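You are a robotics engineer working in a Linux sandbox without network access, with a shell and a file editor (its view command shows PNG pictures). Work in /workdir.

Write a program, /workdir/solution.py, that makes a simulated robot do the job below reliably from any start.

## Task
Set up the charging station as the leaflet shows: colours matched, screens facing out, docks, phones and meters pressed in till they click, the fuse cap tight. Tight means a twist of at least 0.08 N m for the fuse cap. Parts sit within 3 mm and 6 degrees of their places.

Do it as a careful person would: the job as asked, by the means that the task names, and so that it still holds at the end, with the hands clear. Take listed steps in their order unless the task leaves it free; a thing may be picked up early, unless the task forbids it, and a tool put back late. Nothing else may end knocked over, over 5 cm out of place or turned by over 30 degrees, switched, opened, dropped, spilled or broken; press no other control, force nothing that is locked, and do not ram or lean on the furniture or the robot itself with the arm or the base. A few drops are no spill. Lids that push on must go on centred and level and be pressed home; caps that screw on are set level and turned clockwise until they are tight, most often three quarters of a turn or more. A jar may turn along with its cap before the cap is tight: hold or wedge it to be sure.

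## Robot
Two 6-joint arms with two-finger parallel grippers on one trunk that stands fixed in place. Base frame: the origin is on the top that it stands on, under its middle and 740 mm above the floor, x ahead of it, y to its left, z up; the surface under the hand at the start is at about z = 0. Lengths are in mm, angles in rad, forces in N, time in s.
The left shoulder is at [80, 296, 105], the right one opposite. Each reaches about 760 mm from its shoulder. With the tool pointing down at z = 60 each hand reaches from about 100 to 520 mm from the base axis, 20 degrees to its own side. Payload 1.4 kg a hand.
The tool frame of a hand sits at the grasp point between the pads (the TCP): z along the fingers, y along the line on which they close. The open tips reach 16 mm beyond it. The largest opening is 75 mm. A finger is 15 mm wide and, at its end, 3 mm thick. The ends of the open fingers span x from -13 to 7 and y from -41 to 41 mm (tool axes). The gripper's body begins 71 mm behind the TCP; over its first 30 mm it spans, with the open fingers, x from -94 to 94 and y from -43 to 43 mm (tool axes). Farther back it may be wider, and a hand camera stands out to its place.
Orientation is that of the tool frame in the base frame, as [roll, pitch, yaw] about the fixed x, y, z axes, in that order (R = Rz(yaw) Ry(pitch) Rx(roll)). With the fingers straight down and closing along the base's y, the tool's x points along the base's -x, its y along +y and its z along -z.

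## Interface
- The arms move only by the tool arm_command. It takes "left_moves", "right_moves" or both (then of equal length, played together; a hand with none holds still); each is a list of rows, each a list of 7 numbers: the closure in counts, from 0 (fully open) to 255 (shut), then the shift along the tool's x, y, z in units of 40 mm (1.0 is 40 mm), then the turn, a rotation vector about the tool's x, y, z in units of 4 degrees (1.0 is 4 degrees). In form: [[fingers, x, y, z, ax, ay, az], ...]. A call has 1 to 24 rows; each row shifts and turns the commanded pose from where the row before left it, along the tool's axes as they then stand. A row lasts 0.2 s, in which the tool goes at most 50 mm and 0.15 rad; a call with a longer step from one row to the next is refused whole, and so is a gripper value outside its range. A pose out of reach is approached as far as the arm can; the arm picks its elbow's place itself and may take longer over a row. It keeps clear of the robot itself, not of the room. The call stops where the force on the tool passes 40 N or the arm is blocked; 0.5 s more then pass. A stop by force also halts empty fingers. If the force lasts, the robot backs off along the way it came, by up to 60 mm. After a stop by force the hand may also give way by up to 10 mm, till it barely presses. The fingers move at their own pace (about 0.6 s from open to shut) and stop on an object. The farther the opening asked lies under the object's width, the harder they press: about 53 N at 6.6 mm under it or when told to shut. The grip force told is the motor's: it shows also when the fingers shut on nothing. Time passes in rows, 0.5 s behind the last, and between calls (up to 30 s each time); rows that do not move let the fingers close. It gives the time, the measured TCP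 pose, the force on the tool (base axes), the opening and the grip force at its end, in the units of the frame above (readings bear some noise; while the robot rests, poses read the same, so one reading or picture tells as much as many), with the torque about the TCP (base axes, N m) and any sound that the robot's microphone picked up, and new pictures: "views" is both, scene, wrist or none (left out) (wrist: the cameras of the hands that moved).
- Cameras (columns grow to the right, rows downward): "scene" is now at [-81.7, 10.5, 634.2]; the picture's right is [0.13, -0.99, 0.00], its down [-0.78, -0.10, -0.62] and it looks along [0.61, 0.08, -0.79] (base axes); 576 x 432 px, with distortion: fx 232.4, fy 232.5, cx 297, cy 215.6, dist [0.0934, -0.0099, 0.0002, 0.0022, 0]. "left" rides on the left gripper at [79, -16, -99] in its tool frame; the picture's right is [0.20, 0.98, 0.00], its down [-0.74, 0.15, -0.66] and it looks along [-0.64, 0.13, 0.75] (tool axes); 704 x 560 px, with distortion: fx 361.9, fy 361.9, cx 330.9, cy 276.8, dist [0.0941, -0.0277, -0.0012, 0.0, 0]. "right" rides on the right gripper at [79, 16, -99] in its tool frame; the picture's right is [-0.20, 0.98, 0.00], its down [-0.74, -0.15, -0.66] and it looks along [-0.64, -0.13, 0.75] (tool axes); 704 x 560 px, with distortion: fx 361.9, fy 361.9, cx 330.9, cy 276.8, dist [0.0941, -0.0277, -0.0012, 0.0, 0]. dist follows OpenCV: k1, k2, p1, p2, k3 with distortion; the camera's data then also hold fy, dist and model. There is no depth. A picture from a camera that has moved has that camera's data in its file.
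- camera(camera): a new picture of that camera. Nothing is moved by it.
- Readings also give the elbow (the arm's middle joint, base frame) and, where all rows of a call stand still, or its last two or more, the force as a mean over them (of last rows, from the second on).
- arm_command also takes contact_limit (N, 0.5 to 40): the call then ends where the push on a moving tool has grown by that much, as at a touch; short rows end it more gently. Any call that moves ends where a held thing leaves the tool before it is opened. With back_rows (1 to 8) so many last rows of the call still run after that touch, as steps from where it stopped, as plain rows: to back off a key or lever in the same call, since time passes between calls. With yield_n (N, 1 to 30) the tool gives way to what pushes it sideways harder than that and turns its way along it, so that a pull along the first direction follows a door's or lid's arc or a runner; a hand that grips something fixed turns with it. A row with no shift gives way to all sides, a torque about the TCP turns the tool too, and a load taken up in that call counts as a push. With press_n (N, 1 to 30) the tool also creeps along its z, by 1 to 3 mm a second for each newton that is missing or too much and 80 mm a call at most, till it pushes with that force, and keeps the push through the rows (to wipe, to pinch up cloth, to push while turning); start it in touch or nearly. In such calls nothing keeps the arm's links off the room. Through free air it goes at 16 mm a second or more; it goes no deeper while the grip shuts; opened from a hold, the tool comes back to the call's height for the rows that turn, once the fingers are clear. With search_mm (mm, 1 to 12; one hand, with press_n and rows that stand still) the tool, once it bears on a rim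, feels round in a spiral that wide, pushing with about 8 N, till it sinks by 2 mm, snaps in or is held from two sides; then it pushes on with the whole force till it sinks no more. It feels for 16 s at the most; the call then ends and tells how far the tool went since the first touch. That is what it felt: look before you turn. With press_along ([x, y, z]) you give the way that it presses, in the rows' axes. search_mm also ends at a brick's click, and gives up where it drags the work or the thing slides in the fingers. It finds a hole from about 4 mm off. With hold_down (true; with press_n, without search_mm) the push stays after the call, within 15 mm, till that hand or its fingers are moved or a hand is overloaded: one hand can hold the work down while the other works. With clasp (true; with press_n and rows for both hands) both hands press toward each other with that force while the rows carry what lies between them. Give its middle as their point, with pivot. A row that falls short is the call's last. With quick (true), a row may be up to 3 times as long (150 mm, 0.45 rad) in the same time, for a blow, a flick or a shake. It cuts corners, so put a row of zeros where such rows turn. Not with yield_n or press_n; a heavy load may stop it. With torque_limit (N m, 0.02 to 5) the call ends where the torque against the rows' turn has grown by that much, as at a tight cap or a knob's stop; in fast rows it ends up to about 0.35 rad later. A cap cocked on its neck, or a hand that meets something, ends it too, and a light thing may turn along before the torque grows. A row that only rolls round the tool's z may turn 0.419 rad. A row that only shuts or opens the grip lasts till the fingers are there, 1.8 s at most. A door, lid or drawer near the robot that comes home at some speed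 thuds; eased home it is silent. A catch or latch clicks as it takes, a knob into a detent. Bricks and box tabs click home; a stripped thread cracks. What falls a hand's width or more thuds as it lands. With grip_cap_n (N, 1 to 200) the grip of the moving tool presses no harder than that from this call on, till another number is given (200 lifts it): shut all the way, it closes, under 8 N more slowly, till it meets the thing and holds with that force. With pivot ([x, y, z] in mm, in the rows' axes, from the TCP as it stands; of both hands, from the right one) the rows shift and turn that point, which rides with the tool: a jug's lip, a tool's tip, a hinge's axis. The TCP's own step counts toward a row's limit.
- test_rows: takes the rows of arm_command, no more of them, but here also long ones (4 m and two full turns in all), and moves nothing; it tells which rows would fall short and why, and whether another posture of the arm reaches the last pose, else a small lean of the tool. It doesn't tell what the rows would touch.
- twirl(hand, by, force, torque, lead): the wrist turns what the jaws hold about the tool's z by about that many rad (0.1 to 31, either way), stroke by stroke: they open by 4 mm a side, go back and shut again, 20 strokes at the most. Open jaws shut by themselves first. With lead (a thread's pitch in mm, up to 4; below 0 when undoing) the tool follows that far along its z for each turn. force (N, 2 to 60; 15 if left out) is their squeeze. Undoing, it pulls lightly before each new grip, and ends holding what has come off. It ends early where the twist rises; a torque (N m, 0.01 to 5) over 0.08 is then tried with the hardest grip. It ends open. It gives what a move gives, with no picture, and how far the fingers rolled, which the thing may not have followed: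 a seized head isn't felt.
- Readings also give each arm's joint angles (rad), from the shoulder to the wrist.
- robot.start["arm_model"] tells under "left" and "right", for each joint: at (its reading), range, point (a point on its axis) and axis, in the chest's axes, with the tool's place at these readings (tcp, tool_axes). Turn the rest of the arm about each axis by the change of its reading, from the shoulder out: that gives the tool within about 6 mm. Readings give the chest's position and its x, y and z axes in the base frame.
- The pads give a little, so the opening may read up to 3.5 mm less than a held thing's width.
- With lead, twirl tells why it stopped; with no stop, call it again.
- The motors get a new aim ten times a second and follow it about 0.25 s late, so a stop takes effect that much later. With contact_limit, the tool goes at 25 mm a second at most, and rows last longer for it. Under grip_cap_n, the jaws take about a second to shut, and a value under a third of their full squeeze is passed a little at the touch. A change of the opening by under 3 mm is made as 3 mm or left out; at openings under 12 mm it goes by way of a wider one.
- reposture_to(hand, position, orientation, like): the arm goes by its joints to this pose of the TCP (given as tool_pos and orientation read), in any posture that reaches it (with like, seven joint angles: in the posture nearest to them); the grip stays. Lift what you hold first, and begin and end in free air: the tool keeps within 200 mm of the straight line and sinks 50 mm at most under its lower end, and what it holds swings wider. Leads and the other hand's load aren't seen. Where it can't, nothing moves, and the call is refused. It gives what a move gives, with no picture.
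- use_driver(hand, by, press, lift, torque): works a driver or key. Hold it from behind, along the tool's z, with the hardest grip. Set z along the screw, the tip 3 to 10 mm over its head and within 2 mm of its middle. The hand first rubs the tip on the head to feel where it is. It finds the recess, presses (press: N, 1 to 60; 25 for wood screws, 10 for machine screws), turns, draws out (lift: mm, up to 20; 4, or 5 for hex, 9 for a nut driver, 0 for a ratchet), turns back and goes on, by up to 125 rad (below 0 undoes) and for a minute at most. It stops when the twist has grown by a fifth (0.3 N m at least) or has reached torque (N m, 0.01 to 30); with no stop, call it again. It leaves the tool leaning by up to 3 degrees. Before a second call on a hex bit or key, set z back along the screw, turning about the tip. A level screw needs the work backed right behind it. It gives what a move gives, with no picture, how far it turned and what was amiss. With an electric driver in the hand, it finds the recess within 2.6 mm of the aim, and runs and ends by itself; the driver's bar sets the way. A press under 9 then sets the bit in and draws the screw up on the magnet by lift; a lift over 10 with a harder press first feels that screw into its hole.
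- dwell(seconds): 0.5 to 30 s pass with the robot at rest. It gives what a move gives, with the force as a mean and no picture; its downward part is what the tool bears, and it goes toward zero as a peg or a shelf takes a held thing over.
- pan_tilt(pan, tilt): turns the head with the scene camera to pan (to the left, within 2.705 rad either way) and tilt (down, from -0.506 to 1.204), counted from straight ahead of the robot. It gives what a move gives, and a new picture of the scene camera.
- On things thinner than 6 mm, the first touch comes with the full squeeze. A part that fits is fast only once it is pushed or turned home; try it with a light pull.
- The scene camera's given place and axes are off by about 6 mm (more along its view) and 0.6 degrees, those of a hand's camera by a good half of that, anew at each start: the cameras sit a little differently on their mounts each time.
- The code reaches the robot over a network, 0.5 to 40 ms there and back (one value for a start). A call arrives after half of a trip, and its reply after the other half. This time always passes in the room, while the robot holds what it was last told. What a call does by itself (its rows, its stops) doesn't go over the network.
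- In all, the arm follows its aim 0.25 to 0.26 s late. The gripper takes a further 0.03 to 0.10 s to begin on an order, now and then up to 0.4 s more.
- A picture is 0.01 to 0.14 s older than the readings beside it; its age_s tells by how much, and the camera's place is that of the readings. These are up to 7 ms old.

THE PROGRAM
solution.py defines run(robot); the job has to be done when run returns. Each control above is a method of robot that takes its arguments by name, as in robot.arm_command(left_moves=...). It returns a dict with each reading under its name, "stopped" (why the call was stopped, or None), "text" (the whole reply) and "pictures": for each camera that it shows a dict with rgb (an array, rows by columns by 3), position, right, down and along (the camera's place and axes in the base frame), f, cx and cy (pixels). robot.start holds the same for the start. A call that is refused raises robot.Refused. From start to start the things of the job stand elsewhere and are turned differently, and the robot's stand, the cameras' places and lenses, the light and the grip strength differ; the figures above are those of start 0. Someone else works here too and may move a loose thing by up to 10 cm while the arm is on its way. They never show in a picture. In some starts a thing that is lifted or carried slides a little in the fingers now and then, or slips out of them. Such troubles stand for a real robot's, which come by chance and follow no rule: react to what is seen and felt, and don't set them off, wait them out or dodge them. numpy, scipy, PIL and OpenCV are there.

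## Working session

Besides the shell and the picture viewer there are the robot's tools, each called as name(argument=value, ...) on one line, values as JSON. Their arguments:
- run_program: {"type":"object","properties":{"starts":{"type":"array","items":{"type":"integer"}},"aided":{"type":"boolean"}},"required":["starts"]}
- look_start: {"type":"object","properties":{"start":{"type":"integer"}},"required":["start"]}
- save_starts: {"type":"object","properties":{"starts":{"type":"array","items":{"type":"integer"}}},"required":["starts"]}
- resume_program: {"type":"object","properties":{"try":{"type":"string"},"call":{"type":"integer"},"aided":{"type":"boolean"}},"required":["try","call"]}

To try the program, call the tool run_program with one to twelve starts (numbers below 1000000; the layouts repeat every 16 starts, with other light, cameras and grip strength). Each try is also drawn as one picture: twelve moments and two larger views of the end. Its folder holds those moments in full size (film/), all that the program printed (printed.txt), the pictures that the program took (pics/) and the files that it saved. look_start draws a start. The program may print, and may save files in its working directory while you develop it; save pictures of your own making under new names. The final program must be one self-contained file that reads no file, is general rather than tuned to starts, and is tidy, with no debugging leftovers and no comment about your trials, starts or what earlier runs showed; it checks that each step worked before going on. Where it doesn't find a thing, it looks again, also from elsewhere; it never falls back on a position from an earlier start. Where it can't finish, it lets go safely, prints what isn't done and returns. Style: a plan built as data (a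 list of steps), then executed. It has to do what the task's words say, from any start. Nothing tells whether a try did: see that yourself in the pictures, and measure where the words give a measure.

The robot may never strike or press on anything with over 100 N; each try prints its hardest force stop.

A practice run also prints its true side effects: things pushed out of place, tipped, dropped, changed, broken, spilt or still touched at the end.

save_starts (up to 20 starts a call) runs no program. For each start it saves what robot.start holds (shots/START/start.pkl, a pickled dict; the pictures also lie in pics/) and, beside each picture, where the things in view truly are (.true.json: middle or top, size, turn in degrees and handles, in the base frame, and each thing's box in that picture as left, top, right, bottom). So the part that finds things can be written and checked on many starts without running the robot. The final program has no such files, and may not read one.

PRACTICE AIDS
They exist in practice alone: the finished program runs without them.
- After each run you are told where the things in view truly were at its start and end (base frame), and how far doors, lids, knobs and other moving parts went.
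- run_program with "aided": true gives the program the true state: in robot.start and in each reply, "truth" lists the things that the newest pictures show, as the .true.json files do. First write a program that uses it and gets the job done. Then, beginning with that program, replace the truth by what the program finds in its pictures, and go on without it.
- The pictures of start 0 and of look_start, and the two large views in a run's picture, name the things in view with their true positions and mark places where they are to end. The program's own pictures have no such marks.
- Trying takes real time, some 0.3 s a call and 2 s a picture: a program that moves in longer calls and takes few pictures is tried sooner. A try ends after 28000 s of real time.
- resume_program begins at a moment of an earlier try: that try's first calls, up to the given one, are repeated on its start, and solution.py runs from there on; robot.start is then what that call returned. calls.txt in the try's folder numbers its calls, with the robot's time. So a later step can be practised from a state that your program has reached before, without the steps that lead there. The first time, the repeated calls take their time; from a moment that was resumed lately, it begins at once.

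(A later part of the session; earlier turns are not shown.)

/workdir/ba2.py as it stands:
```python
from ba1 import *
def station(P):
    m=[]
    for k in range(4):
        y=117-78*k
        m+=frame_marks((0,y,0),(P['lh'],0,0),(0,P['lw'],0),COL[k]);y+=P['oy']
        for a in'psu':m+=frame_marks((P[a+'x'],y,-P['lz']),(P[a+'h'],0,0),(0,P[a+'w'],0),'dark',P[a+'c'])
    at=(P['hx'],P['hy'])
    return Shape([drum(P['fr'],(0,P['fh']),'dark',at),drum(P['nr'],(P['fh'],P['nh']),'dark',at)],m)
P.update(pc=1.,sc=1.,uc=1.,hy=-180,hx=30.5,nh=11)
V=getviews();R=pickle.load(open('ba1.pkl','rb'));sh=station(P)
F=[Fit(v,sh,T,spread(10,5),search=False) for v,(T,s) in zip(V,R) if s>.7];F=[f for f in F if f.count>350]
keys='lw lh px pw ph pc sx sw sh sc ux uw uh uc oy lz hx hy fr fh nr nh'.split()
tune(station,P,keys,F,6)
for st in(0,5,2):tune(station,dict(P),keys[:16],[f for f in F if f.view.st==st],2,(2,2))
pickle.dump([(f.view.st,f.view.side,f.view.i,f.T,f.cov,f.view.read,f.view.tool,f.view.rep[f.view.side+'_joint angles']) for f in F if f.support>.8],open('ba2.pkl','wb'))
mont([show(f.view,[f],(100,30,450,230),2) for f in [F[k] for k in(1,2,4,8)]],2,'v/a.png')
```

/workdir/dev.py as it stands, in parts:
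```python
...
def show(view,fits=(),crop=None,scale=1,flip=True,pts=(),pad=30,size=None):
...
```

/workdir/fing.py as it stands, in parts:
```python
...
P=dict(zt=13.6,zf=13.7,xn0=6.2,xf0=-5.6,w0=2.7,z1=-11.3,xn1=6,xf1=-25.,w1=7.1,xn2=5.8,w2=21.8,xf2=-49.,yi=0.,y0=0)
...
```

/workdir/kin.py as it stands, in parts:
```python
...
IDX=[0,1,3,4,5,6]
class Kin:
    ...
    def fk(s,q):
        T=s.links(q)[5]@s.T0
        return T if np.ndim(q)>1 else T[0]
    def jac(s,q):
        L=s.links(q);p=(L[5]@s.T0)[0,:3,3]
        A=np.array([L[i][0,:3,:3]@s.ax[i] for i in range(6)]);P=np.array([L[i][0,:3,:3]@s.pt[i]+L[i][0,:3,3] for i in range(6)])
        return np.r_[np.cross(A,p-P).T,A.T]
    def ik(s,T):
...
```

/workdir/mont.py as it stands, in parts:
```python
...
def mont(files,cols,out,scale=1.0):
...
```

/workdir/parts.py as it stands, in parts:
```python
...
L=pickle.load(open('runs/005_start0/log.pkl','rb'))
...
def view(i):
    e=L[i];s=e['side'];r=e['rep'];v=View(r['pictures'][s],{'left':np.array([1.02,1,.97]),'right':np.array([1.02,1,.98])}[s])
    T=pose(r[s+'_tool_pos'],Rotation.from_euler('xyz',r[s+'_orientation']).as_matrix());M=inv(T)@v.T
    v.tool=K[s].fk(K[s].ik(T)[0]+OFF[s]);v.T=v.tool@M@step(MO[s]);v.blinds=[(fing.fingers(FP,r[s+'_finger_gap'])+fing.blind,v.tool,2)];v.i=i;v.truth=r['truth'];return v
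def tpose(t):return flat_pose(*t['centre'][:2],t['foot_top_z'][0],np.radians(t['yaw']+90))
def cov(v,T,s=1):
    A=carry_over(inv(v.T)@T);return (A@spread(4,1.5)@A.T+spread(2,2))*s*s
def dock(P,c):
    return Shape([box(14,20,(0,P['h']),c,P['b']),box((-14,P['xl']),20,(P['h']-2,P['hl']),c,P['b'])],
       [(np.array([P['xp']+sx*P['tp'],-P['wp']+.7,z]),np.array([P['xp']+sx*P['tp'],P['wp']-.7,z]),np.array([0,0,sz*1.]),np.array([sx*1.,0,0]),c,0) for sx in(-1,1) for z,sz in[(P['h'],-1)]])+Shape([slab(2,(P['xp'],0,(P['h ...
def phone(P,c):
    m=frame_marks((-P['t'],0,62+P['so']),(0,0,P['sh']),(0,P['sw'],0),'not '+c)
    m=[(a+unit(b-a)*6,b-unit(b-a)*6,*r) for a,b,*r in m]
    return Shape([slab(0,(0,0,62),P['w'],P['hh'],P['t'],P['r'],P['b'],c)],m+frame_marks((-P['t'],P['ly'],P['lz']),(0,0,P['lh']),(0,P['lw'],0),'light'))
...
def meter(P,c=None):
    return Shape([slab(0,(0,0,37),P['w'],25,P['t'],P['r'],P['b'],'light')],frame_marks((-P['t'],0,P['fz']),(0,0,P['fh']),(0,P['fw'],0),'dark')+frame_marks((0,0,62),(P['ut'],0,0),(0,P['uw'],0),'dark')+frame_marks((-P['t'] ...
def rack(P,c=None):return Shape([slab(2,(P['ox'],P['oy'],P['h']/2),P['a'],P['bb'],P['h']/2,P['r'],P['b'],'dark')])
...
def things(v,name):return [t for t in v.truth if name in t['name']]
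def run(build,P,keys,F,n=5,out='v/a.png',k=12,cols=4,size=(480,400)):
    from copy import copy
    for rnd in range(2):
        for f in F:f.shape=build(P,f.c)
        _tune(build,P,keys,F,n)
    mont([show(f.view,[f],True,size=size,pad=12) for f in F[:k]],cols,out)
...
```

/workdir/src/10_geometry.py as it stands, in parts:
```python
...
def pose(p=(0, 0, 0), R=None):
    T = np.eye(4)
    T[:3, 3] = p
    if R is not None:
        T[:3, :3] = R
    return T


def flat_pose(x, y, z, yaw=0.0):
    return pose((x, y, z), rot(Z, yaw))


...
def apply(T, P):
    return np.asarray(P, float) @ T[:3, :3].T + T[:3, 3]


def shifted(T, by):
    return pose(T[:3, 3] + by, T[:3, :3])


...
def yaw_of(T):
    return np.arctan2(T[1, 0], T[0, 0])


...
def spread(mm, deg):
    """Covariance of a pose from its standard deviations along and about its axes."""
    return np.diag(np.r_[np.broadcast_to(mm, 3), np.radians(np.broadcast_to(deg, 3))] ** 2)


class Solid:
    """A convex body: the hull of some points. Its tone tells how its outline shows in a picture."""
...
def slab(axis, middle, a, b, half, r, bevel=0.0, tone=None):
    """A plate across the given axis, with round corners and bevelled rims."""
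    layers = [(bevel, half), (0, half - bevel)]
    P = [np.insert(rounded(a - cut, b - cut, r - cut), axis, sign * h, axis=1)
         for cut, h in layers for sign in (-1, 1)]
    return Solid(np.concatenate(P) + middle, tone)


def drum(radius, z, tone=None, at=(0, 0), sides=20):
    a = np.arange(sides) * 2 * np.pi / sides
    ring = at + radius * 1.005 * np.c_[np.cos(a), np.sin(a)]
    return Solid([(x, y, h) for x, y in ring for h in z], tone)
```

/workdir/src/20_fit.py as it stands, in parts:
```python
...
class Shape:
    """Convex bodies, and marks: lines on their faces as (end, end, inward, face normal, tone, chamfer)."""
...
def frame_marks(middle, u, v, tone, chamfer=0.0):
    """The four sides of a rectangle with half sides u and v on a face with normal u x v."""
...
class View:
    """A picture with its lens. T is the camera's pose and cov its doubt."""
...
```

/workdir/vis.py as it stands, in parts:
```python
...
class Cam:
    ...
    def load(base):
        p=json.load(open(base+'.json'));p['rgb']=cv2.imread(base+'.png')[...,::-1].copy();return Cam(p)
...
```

View /workdir/v/a.png

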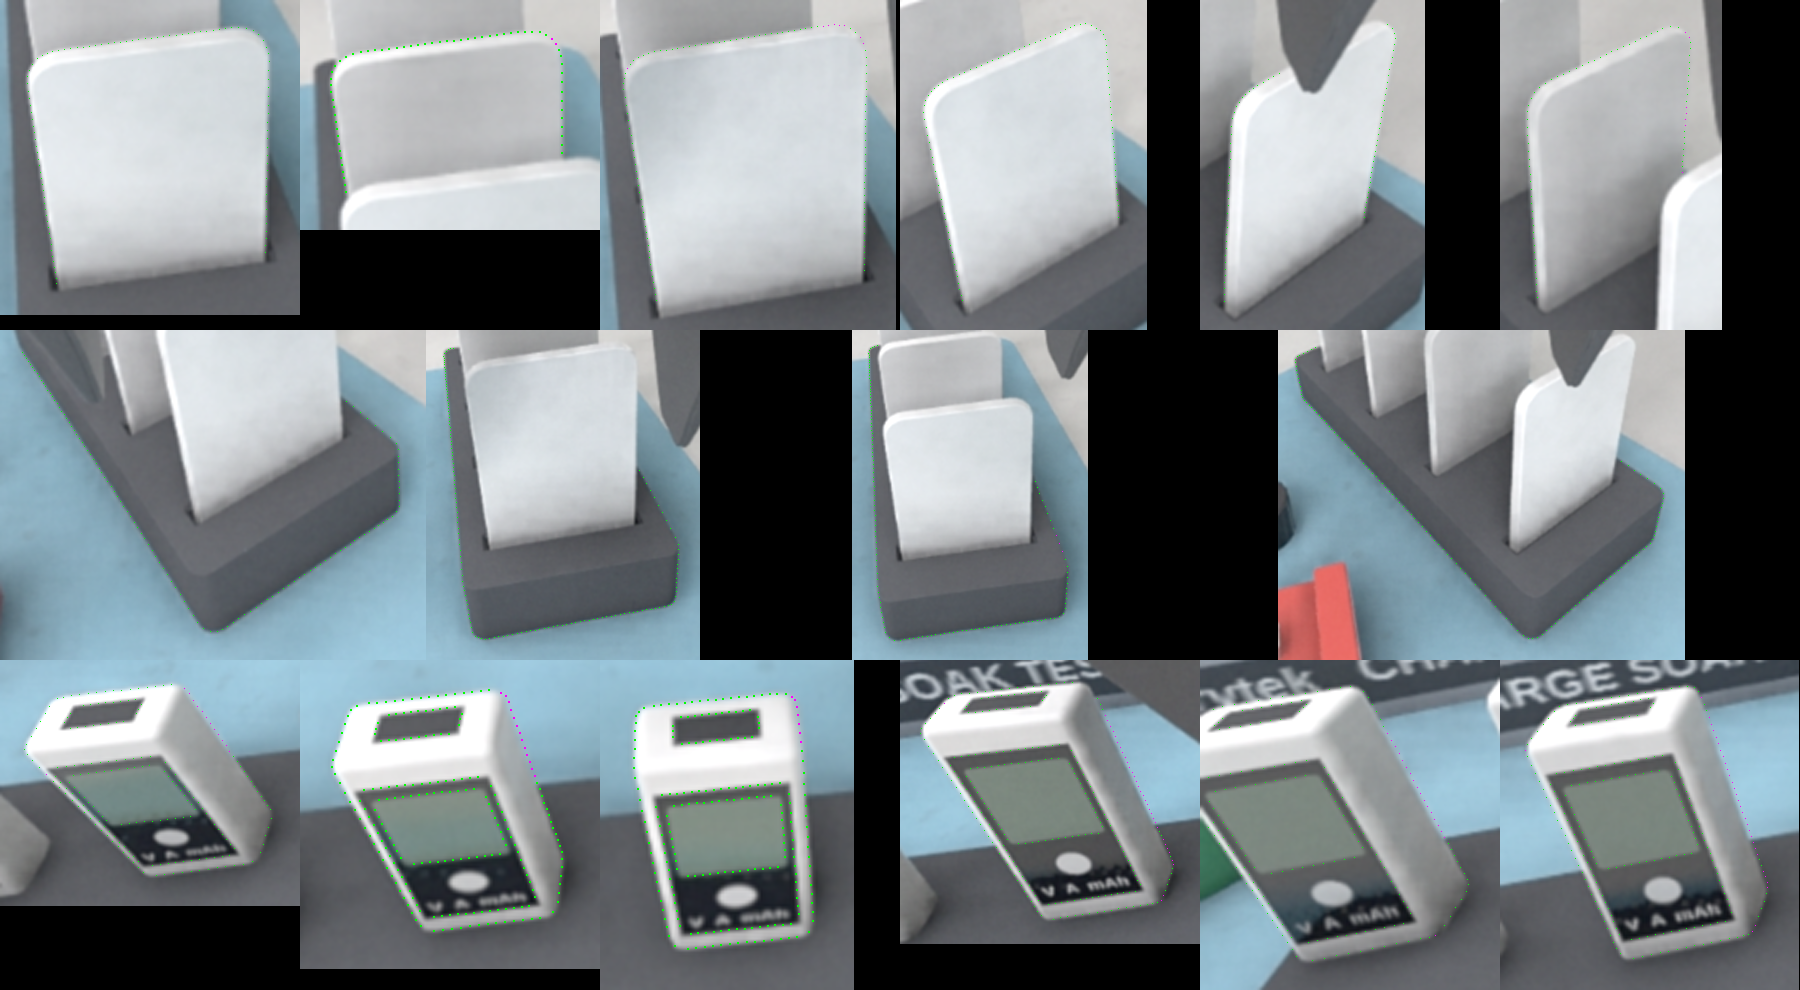

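```bash
cd /workdir && cat >> parts.py <<'E'
PH=dict(w=29.,hh=62.,t=5.,r=8.4,b=1.,so=0.,sh=58.,sw=25.75,ly=0.,lz=85.6,lh=8.2,lw=15.3)
ME=dict(w=12.,t=6.,r=2.1,b=1.3,fz=36.7,fh=19.,fw=9.65,ut=2.36,uw=6.19,sz=43.7,sh=9.2,sw=8.3)
DO=dict(h=20.1,b=.95,xl=-3.2,hl=26.2,xp=10.,tp=1.25,wp=4.,hp=26.5)
E
cat > t.py <<'E'
from parts import *
allp={t['name'].split()[0]:shifted(tpose(t),(20,-5,2)) for t in L[0]['rep']['truth'] if 'phone' in t['name']}
R=dict(ox=78.,oy=0.,a=100.,bb=39.,h=34.,r=5.,b=1.8);G=[];RK=Shape([box((-22,178),38,(-8,24))])
for i in (3,4,5,6):
    v=view(i);T=allp['green'];f=Fit(v,phone(PH,'green'),T,cov(v,T,1.5),[(RK,T,1)]);f=Fit(v,phone(PH,'green'),f.T,cov(v,T,.5),[(RK,f.T,1)]);D=f.T@inv(T)
    f=Fit(v,rack(R),f.T@pose((0,0,-6)),spread(.4,.3),[(phone(PH,c),D@p,1) for c,p in allp.items()],search=False);f.c=None;G.append(f)
for k in range(2):run(rack,R,list(R),G,n=6,size=(450,330),out='v/a1.png')
allp=[shifted(tpose(t),(13,-8,5)) for t in L[0]['rep']['truth'] if 'meter' in t['name']]
R=dict(ox=0.,oy=0.,a=20.,bb=118.,h=20.,r=5.,b=1.8);G=[];FU=[]
def fuse(P,c=None):return Shape([drum(P['r'],(12,P['h']),'any')])
FP_=dict(r=3.2,h=32.)
for i in (25,26,28,29,30,31):
    v=view(i);T=allp[2];f=Fit(v,meter(ME),T,cov(v,T,1.));f=Fit(v,meter(ME),f.T,cov(v,T,.3));D=f.T@inv(T)
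    Tf=f.T@pose((0,-96,-2));g=Fit(v,fuse(FP_),Tf,spread((2,2,1),(2,2,.1)));print(i,f.support,g.support,g.count,gap(f.T,g.T));g.c=None
    if g.count>10:FU.append(g)
    f=Fit(v,rack(R),f.T@pose((0,0,-8)),spread(.4,.4),[(meter(ME),D@p,1) for p in allp]+[(fuse(FP_),Tf,1)],search=False);f.c=None;G.append(f)
for k in range(3):run(rack,R,list(R),G,n=6,size=(450,330),out='v/a2.png',k=4)
def cap(P,c=None):return Shape([Solid(np.r_[drum(P['r'],(0,P['h']-P['b'])).points,drum(P['r']-P['b'],(0,P['h'])).points],'dark')])
CP=dict(r=10.7,h=20.,b=1.);G=[]
t=[t for t in json.load(open('shots/0/pics/000_right.true.json')) if 'cap' in t['name']] if 0 else None
for i in (18,20,21,22,23):
    v=view(i);T=pose((455,-228,4));f=Fit(v,cap(CP),T,spread((8,8,2),(1,1,.1)));f.c=None;print(i,f.support,f.T[:3,3])
    if f.support>.6:G.append(f)
run(cap,CP,['r','b'],G,size=(200,330),out='v/a3.png',cols=4,k=4)
mont([show(f.view,[f],True,size=(200,330),pad=10) for f in G[:4]+FU[:4]],8,'v/a3.png')
mont(['v/a1.png','v/a2.png','v/a3.png'],1,'v/a.png')
E
python t.py; grep -rh -A12 '"fuse cap"' shots/0/pics/*.true.json | tr -d ' \n' | cut -c1-400
```

```text
med|res| 0.075 support 1.00 ox=79.90(0.62) oy=0.10(0.26) a=101.17(0.41) bb=40.01(0.10) h=29.23(0.76) r=5.04(0.22) b=0.10(0.43)
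med|res| 0.076 support 1.00 ox=79.87(0.61) oy=0.09(0.25) a=101.16(0.41) bb=40.01(0.10) h=29.25(0.75) r=5.03(0.22) b=0.10(0.42)
med|res| 0.075 support 1.00 ox=79.89(0.62) oy=0.10(0.26) a=101.17(0.41) bb=40.01(0.10) h=29.23(0.76) r=5.03(0.22) b=0.10(0.43)
med|res| 0.076 support 1.00 ox=79.89(0.62) oy=0.10(0.26) a=101.17(0.41) bb=40.01(0.10) h=29.23(0.76) r=5.03(0.22) b=0.10(0.43)
25 0.9398148148148148 0.8857142857142857 35 [  0.55 -93.78  -2.16   0.03  -0.01  -0.  ]
26 0.8772563176895307 0.7872340425531915 47 [  0.53 -92.75  -2.3    0.03  -0.01  -0.  ]
28 0.907563025210084 0.7142857142857143 42 [ -0.38 -93.42  -2.19   0.03  -0.    -0.  ]
29 0.8888888888888888 0.8181818181818182 44 [ -0.71 -94.57  -1.94  -0.01   0.02  -0.  ]
30 1.0 0.0 0 [  0. -96.  -2.   0.   0.   0.]
31 0.9300411522633745 0.96875 32 [  0.74 -94.27  -1.87   0.01  -0.    -0.  ]
med|res| 0.076 support 0.56 ox=0.11(0.40) oy=-1.39(0.27) a=20.77(0.26) bb=115.35(0.37) h=19.05(0.75) r=5.09(0.46) b=1.13(0.43)
med|res| 0.085 support 0.82 ox=0.89(0.25) oy=-1.67(0.21) a=21.64(0.08) bb=113.19(0.21) h=19.93(0.45) r=4.70(0.27) b=1.38(0.28)
med|res| 0.081 support 0.83 ox=0.84(0.27) oy=-1.42(0.21) a=21.63(0.08) bb=112.79(0.21) h=20.12(0.46) r=4.77(0.25) b=1.50(0.28)
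med|res| 0.089 support 0.87 ox=0.86(0.27) oy=-0.42(0.21) a=21.63(0.08) bb=111.49(0.20) h=20.22(0.46) r=4.87(0.21) b=1.59(0.27)
med|res| 0.070 support 1.00 ox=0.93(0.27) oy=0.45(0.21) a=21.65(0.07) bb=111.22(0.19) h=19.93(0.44) r=5.00(0.14) b=1.42(0.25)
med|res| 0.071 support 1.00 ox=0.93(0.27) oy=0.45(0.21) a=21.65(0.07) bb=111.22(0.19) h=19.94(0.44) r=5.00(0.14) b=1.42(0.25)
18 1.0 [ 454.72 -231.16    4.32]
20 1.0 [ 454.55 -231.77    4.16]
21 0.9782608695652174 [ 453.47 -230.48    4.49]
22 0.9272727272727272 [ 453.2  -228.66    5.64]
23 0.9733333333333334 [ 454.08 -229.36    6.55]
med|res| 0.098 support 0.98 r=10.93(0.06) b=1.34(0.14)
med|res| 0.097 support 0.98 r=10.94(0.06) b=1.35(0.14)
```

View /workdir/v/a.png

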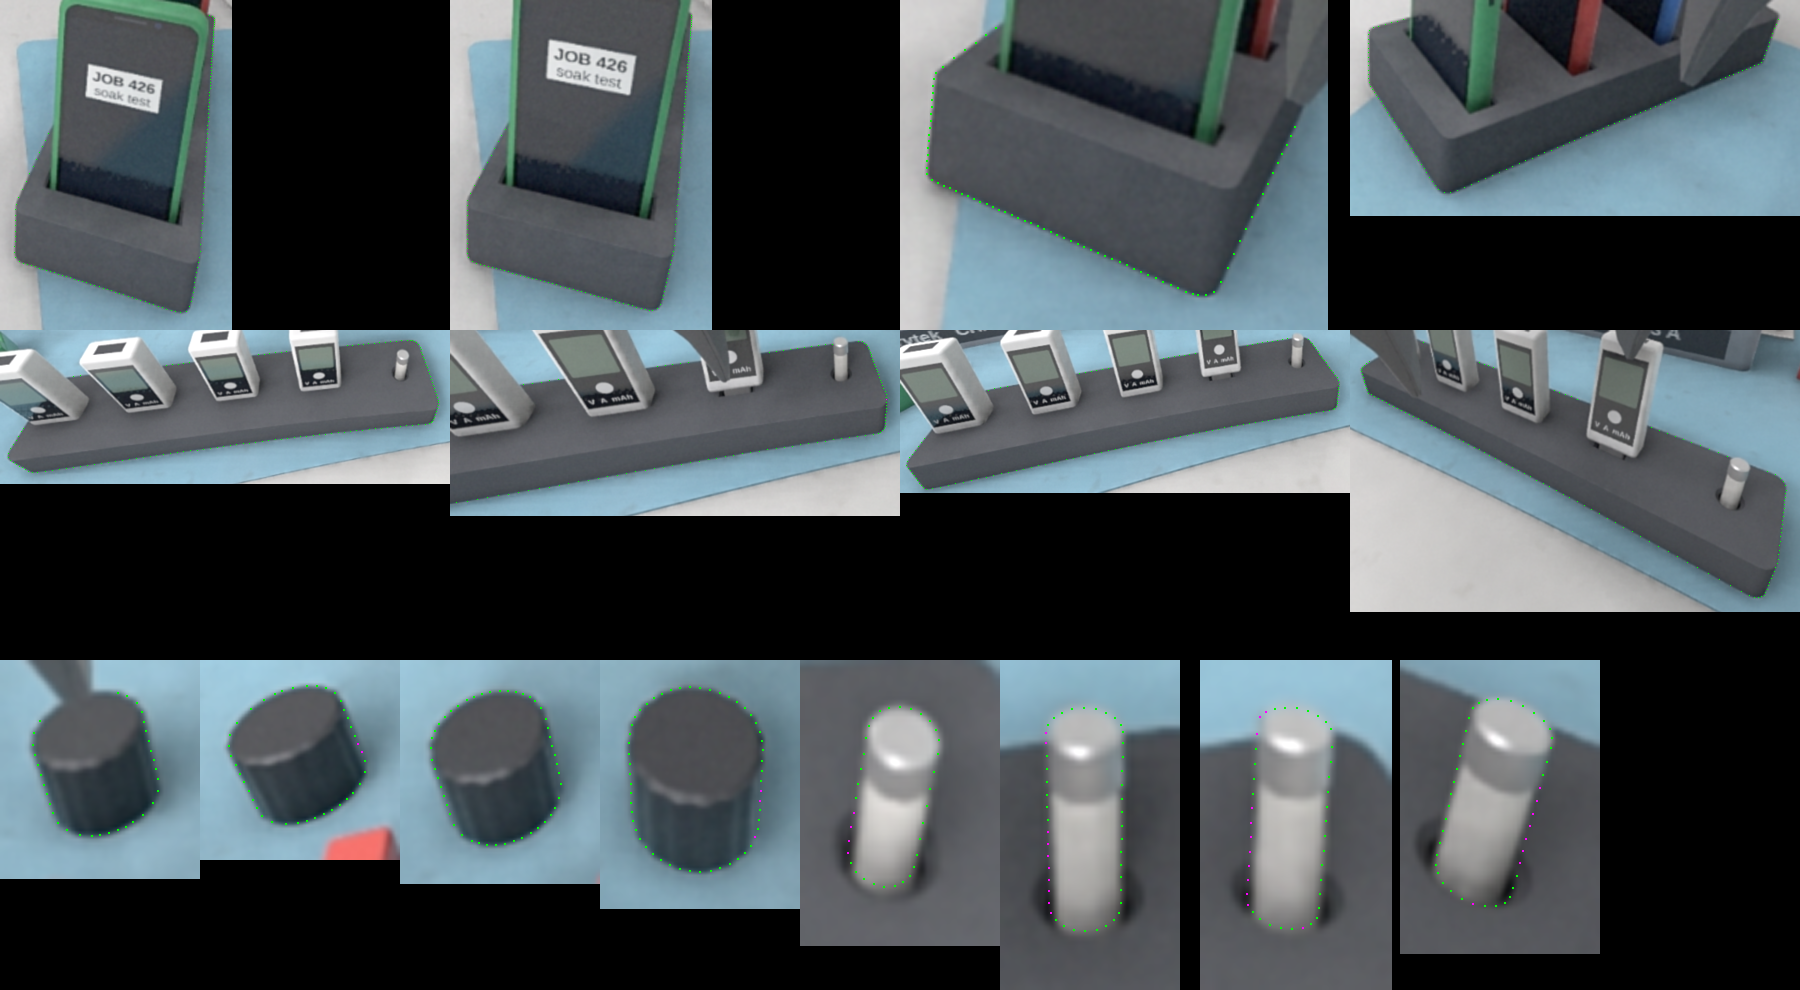

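```bash
cd /workdir && cat > t.py <<'E'
from parts import *
import json
names={}
for s in range(16):
    tr={}
    for f in glob.glob(f'shots/{s}/pics/*.true.json'):
        d=json.load(open(f));d=d if isinstance(d,list) else d.get('things',d)
        for t in d:tr[(t['name'],tuple(t['centre']))]=t
    for t in tr.values():names.setdefault(t['name'],set()).add(tuple(t['size']))
    m=[t for t in tr.values() if t['name']=='plug-in meter'];fu=[t for t in tr.values() if t['name']=='fuse']
    if m and fu:
        T=tpose(m[0]);print(s,[apply(inv(T),t['centre'])[:2].round() for t in m+fu])
print(names)
from ba2 import station as _s
E
sed -i '/from ba2/d' t.py; python t.py
cat > t.py <<'E'
from parts import *
COL=['red','yellow','green','blue']
def station(P,c=None):
    m=[]
    for k in range(4):
        y=117-78*k
        m+=frame_marks((0,y,0),(7,0,0),(0,27,0),COL[k])
        for x,h,w,ch in((31,14.22,20.17,.95),(50.62,2.25,25.32,.95),(-25,2.37,6.13,1.3)):m+=frame_marks((x,y,0),(h,0,0),(0,w,0),'dark',ch)
    at=(31,-181)
    m+=frame_marks((P['x']-P['a'],P['py'],P['pz']),(0,0,P['ph']),(0,P['pw'],0),'dark')
    return Shape([drum(9.85,(0,4),'dark',at),drum(5.85,(4,9.5),'dark',at),slab(2,(P['x'],P['y'],-P['h']/2),P['a'],P['bb'],P['h']/2,P['r'],P['b'],'any')],m)
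P=dict(x=20.,y=-18.,a=63.,bb=179.,h=32.,r=10.,b=1.5,py=-18.,pz=-16.,ph=10.,pw=160.)
F=[]
for i in (3,4,5,18,19,20,21,22,23,25,27,28,29,30,31,33,34):
    v=view(i);T=pose((424,27,36));sh=station(P);f=Fit(v,sh,T,cov(v,T,.7));f=Fit(v,sh,f.T,cov(v,T,.3));f.c=None;f.prior=np.linalg.inv(cov(v,T));print(i,f.count,'%.2f'%f.support,f.T[:3,3],end='|')
    if f.support>.45:F.append(f)
print()
for k in range(2):run(station,P,list(P),F,n=5,size=(600,400),cols=3,k=9)
for f in F:
    v=f.view
    for t in things(v,'red dock'):
        T=shifted(tpose(t),(9,-15,2));g=Fit(v,dock(DO,'red'),T,cov(v,T,.5))
        if g.support>.85 and g.count>60:
            h=Fit(v,dock(DO,'red'),f.T@flat_pose(*(inv(f.T)@g.T)[:3,3],yaw_of(inv(f.T)@g.T)),spread(5,(.01,.01,3)));print(v.i,f.support,g.support,(inv(f.T)@g.T)[:3,3],(inv(f.T)@h.T)[:3,3])
E
python t.py
```

```text
2 [array([0., 0.]), array([  0., -48.]), array([  1., -96.]), array([   1., -192.])]
3 [array([0., 0.]), array([  1., -48.]), array([  1., -96.]), array([   1., -193.])]
6 [array([0., 0.]), array([  0., -48.]), array([ -1., -96.]), array([  -1., -193.])]
9 [array([0., 0.]), array([ -1., -48.]), array([ -1., -95.]), array([  -2., -192.])]
10 [array([0., 0.]), array([ -1., -48.]), array([ -1., -96.]), array([  -1., -191.])]
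{'back rest': {(50.0, 4.0, 85.0)}, 'red dock': {(40.0, 28.0, 26.0)}, 'red phone': {(58.0, 10.0, 124.0)}, 'plug-in meter': {(24.0, 12.0, 62.0)}, 'yellow dock': {(40.0, 28.0, 26.0)}, 'yellow phone': {(58.0, 10.0, 124.0)}, 'green dock': {(40.0, 28.0, 26.0)}, 'green phone': {(58.0, 10.0, 124.0)}, 'blue dock': {(40.0, 28.0, 26.0)}, 'blue phone': {(58.0, 10.0, 124.0)}, 'fuse': {(6.0, 6.0, 32.0)}, 'fuse cap': {(22.0, 21.0, 20.0)}}
3 272 0.81 [420.66  33.02  38.77]|4 236 0.79 [421.37  29.6   36.5 ]|5 113 0.66 [428.17  31.54  35.13]|18 286 0.76 [424.88  23.55  36.94]|19 214 0.73 [425.31  24.33  36.47]|20 77 0.73 [422.96  23.81  28.95]|21 145 0.65 [424.68  26.85  37.21]|22 332 0.82 [424.23  28.24  38.01]|23 226 0.88 [426.55  27.82  38.41]|25 332 0.71 [423.96  27.76  43.92]|27 29 0.90 [424.08  27.69  40.21]|28 509 0.75 [425.97  29.    44.71]|29 260 0.63 [420.19  29.93  46.89]|30 393 0.79 [422.75  31.    45.8 ]|31 513 0.62 [422.48  30.65  47.91]|33 1007 0.80 [427.22  28.22  43.46]|34 771 0.78 [427.32  28.65  43.37]|
med|res| 0.111 support 0.93 x=19.21(0.08) y=-18.02(0.09) a=62.27(0.08) bb=179.94(0.10) h=34.31(0.12) r=6.60(0.18) b=0.31(0.10) py=-15.66(0.24) pz=-17.40(0.09) ph=10.80(0.03) pw=162.43(0.23)
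med|res| 0.100 support 0.91 x=19.20(0.07) y=-18.11(0.09) a=62.27(0.08) bb=179.95(0.10) h=34.41(0.11) r=6.17(0.15) b=0.37(0.09) py=-15.30(0.25) pz=-17.41(0.08) ph=10.81(0.03) pw=162.14(0.25)
med|res| 0.101 support 0.91 x=19.20(0.07) y=-18.11(0.09) a=62.27(0.08) bb=179.95(0.10) h=34.41(0.11) r=6.16(0.15) b=0.37(0.09) py=-14.76(0.16) pz=-17.41(0.08) ph=10.81(0.03) pw=161.61(0.16)
med|res| 0.100 support 0.91 x=19.20(0.07) y=-18.10(0.08) a=62.27(0.08) bb=179.96(0.09) h=34.41(0.11) r=6.17(0.15) b=0.37(0.09) py=-14.74(0.16) pz=-17.40(0.07) ph=10.81(0.03) pw=161.59(0.16)
18 0.9052631578947369 0.8777777777777778 [ -24.68 -241.74  -34.87] [ -24.6  -241.76  -34.93]
19 0.9090909090909091 0.8888888888888888 [ -25.07 -241.84  -34.4 ] [ -24.9  -241.88  -34.55]
20 0.9041095890410958 0.8627450980392157 [ -24.88 -242.49  -34.21] [ -24.83 -242.47  -34.21]
21 0.9241379310344827 0.9774436090225563 [ -24.32 -242.03  -35.5 ] [ -24.4  -242.35  -35.7 ]
22 0.9459459459459459 0.9452054794520548 [ -25.08 -242.24  -34.79] [ -25.07 -242.13  -34.74]
23 0.9838709677419355 0.8808290155440415 [ -24.9  -242.2   -34.52] [ -25.01 -242.21  -34.51]
27 0.6851851851851852 0.9080459770114943 [ -29.41 -238.12  -32.95] [ -28.35 -237.99  -33.36]
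```

View /workdir/v/a.png

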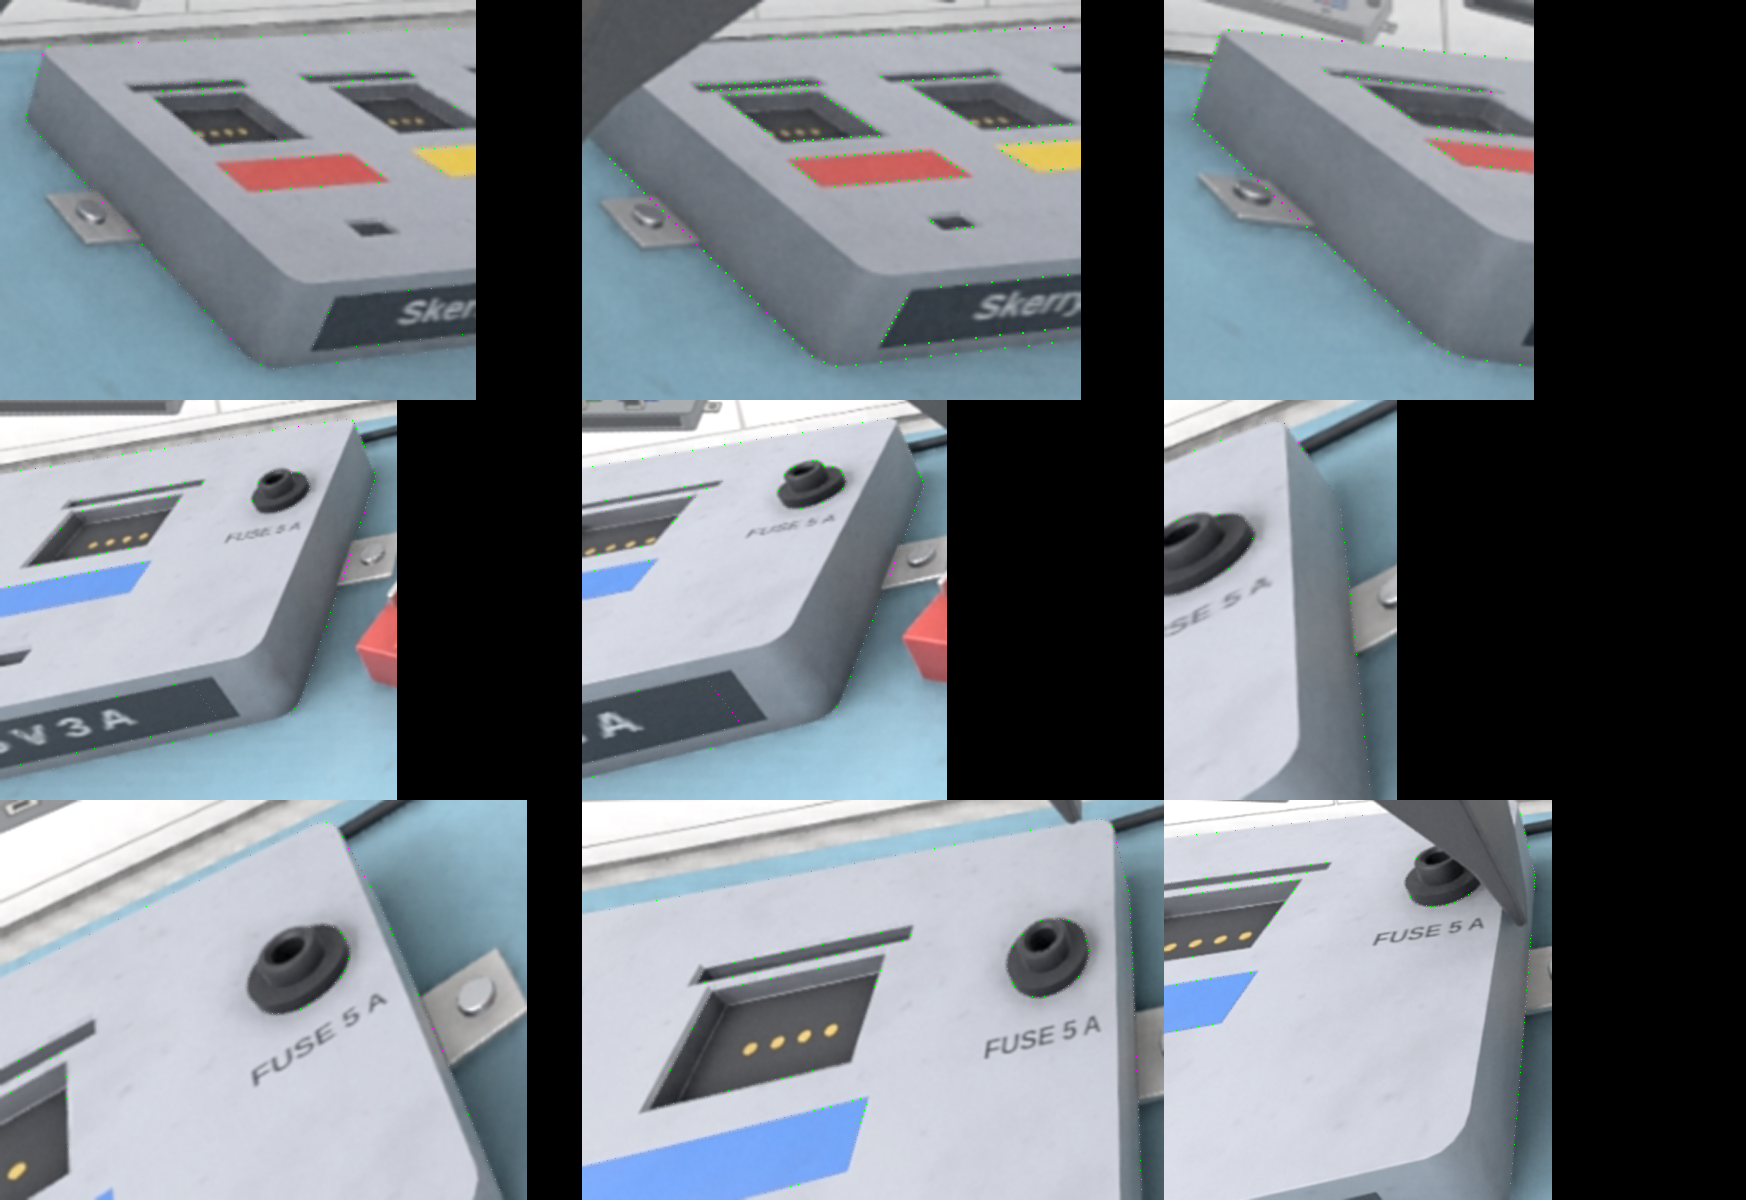

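```bash
cd /workdir
cat > t.py <<'E'
from parts import *
for name in('004_start0','004_start5','004_start2','005_start0'):
  L=pickle.load(open(f'runs/{name}/log.pkl','rb'))
  for s in('left','right'):
    k=Kin(L[0]['rep'],s);d=[];dc=[];A=[];B=[];Ms=[]
    for e in L[1:]:
        if e['side']!=s:continue
        r=e['rep'];T=pose(r[s+'_tool_pos'],Rotation.from_euler('xyz',r[s+'_orientation']).as_matrix());q=np.array(r[s+'_joint angles'])[IDX]
        d.append(gap(k.fk(q),T))
        if r.get('pictures') and s in r['pictures']:Ms.append(inv(k.fk(q))@View(r['pictures'][s],np.ones(3)).T)
        if e['tag'] in('press','after','up') or e['lost']:continue
        J=k.jac(q);J[:3]/=1000;F=r.get(s+'_mean force',r[s+'_contact_force'])
        A.append(k.ik(e['T'])[0]-q);B.append(-J.T@np.r_[F,r[s+'_moment']])
    d=np.array(d);A=np.array(A);B=np.array(B);dc=np.array([gap(Ms[0],m) for m in Ms])
    print(name,s,'tool-fk mean',d.mean(0)*[1,1,1,1e3,1e3,1e3],'sd',d.std(0)*[1,1,1,1e3,1e3,1e3],'cam sd',dc.std(0)*[1,1,1,1e3,1e3,1e3])
    c=[np.polyfit(A[:,j],B[:,j],1) for j in range(6)];print('   K',np.array(c)[:,0],'bias',np.array(c)[:,1],'res',np.array([np.std(B[:,j]-np.polyval(c[j],A[:,j])) for j in range(6)]))
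print(r[s+'_joint angles'],r[s+'_tool_pos'],r[s+'_contact_force'],r[s+'_moment']);print(L[0]['rep']['arm_model']['right'])
print(L[40]['rep']['text'][:900])
E
python t.py
```

```text
004_start0 left tool-fk mean [ 0.11  0.08  0.01 -0.17 -0.2   0.44] sd [0.25 0.3  0.29 0.92 1.09 1.06] cam sd [0.19 0.25 0.44 1.08 0.77 1.  ]
   K [ 12.33 -11.42  50.     0.21  -2.16   0.81] bias [ 0.07 -0.13  0.13 -0.01 -0.03  0.01] res [0.2  0.4  0.39 0.53 0.09 0.05]
004_start0 right tool-fk mean [ 0.15 -0.01 -0.06 -0.08  0.1   0.12] sd [0.31 0.23 0.25 0.98 1.02 1.03] cam sd [0.2  0.29 0.2  0.87 0.68 1.07]
   K [ 18.63 -12.09  58.82  -0.93   1.25   0.57] bias [-0.   -0.06  0.18 -0.06  0.    0.01] res [0.21 0.41 0.46 0.65 0.1  0.08]
004_start5 left tool-fk mean [-0.04  0.15  0.13  0.19 -0.14  0.43] sd [0.22 0.29 0.19 0.89 1.03 0.91] cam sd [0.26 0.3  0.51 0.9  0.63 0.64]
   K [  4.64 -21.87  57.36   0.63  -0.09   0.33] bias [ 0.02 -0.07  0.06  0.13 -0.02 -0.  ] res [0.25 0.22 0.38 0.63 0.11 0.08]
004_start5 right tool-fk mean [-0.06 -0.08  0.14  0.27 -0.   -0.04] sd [0.21 0.29 0.32 0.96 1.03 0.74] cam sd [0.26 0.21 0.25 0.95 0.77 0.61]
   K [10.05 -7.87 50.12 -6.16  1.19  0.55] bias [ 0.02 -0.08  0.12 -0.09 -0.01  0.01] res [0.24 0.36 0.34 0.58 0.09 0.07]
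004_start2 left tool-fk mean [-0.14  0.05 -0.04  0.18  0.14  0.12] sd [0.2  0.22 0.23 1.05 1.17 0.94] cam sd [0.25 0.19 0.26 1.07 1.11 1.12]
   K [ 16.29 -16.52  54.29  -7.87  -0.94   1.65] bias [ 0.03 -0.03  0.3  -0.01 -0.01  0.02] res [0.21 0.22 0.34 0.54 0.1  0.06]
004_start2 right tool-fk mean [-0.17  0.05 -0.16  0.02  0.14 -0.02] sd [0.3  0.29 0.31 0.98 0.97 1.03] cam sd [0.45 0.24 0.44 0.72 0.87 0.75]
   K [27.58 -8.98 51.47 -0.26  2.32  0.14] bias [-0.01 -0.09  0.27 -0.15  0.01  0.01] res [0.24 0.41 0.4  0.62 0.11 0.07]
005_start0 left tool-fk mean [ 0.13 -0.03  0.07  0.3   0.24 -0.5 ] sd [0.22 0.22 0.13 1.03 0.85 0.75] cam sd [0.43 0.18 0.24 1.02 0.55 0.74]
   K [  8.26 -11.38  39.12  -9.88  -0.41   0.91] bias [ 0.02 -0.01 -0.05  0.03 -0.02  0.  ] res [0.12 0.3  0.23 0.29 0.11 0.04]
005_start0 right tool-fk mean [ 0.11  0.05 -0.05 -0.26  0.2  -0.06] sd [0.29 0.27 0.25 1.11 0.96 0.93] cam sd [0.24 0.24 0.21 0.85 0.93 0.96]
   K [61.02 78.47 72.71  5.9   6.76  3.87] bias [-0.24  0.23  0.47 -0.   -0.03  0.05] res [0.38 1.11 0.43 0.41 0.11 0.08]
[0.738, 0.368, 0.0, 1.663, 0.682, 1.93, 0.742] [399.4, -32.4, 64.4] [-1.3, -1.4, -0.6] [-0.01, -0.03, -0.01]
{'at': [0.00925, 0.45291, 0.0, 1.28352, 1.42524, 1.56102, 0.01449], 'range': [[-2.58309, 3.01942], [-1.53589, 2.05949], [0.0, 0.0], [0.03491, 3.05433], [-1.53589, 1.53589], [0.03491, 3.10669], [-2.05949, 2.05949]], 'point': [[60.0, -300.0, -40.9], [80.0, -299.8, 0.0], [80.0, -299.8, 0.0], [195.5, -298.7, 237.4], [447.0, -296.4, 256.2], [485.0, -296.0, 181.4], [444.8, -296.1, 146.9]], 'axis': [[0.0, 0.0, 1.0], [-0.0093, 1.0, 0.0], [0.0, 0.0, 0.0], [-0.0093, 1.0, 0.0], [-0.0093, 1.0, 0.0], [-0.9998, -0.0093, 0.0201], [-0.0202, 0.0095, -0.9998]], 'slides': [False, False, False, False, False, False, False], 'tcp': [398.2,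 -294.6, 16.8], 'tool_axes': [[-0.9998, 0.0052, 0.0203], [0.0053, 0.9999, 0.0094], [-0.0202, 0.0095, -0.9998]]}
clock: 65.8
left_tool_pos: [237.7, 377.2, 243.8]
left_orientation: [-3.072, 0.707, -3.074]
left_contact_force: [0.0, -0.9, -0.9]
left_mean force: [0.55, -0.8, -1.03]
left_moment: [0.03, 0.01, 0.07]
left_finger_gap: 75.0
left_grip_force: 0.0
left_joint angles: [-0.684, -0.565, 0.0, 1.822, 1.314, 1.124, -0.51]
left_elbow: [-34.2, 223.1, 328.0]
right_tool_pos: [399.2, -32.8, 54.0]
right_orientation: [3.079, 0.552, 3.02]
right_contact_force: [-3.3, 0.4, 12.0]
right_mean force: [-3.21, 0.14, 11.49]
right_moment: [-0.05, 0.09, -0.08]
right_finger_gap: 0.0
right_grip_force: 36.9
right_joint angles: [0.738, 0.372, 0.0, 1.7, 0.641, 1.934, 0.763]
right_elbow: [146.0, -221.9, 350.8]
right joints allow a turn about the tool's z of: [1.222, -2.967]
chest position: [0.1, -0.0, 105.0]
chest axes: [[1.0, 0.0, 0.0001], [0.0, 1.0, 0.0], [-0.0001, 0.0, 1.0]]
head pan, tilt: [0.133, 0.904]
```

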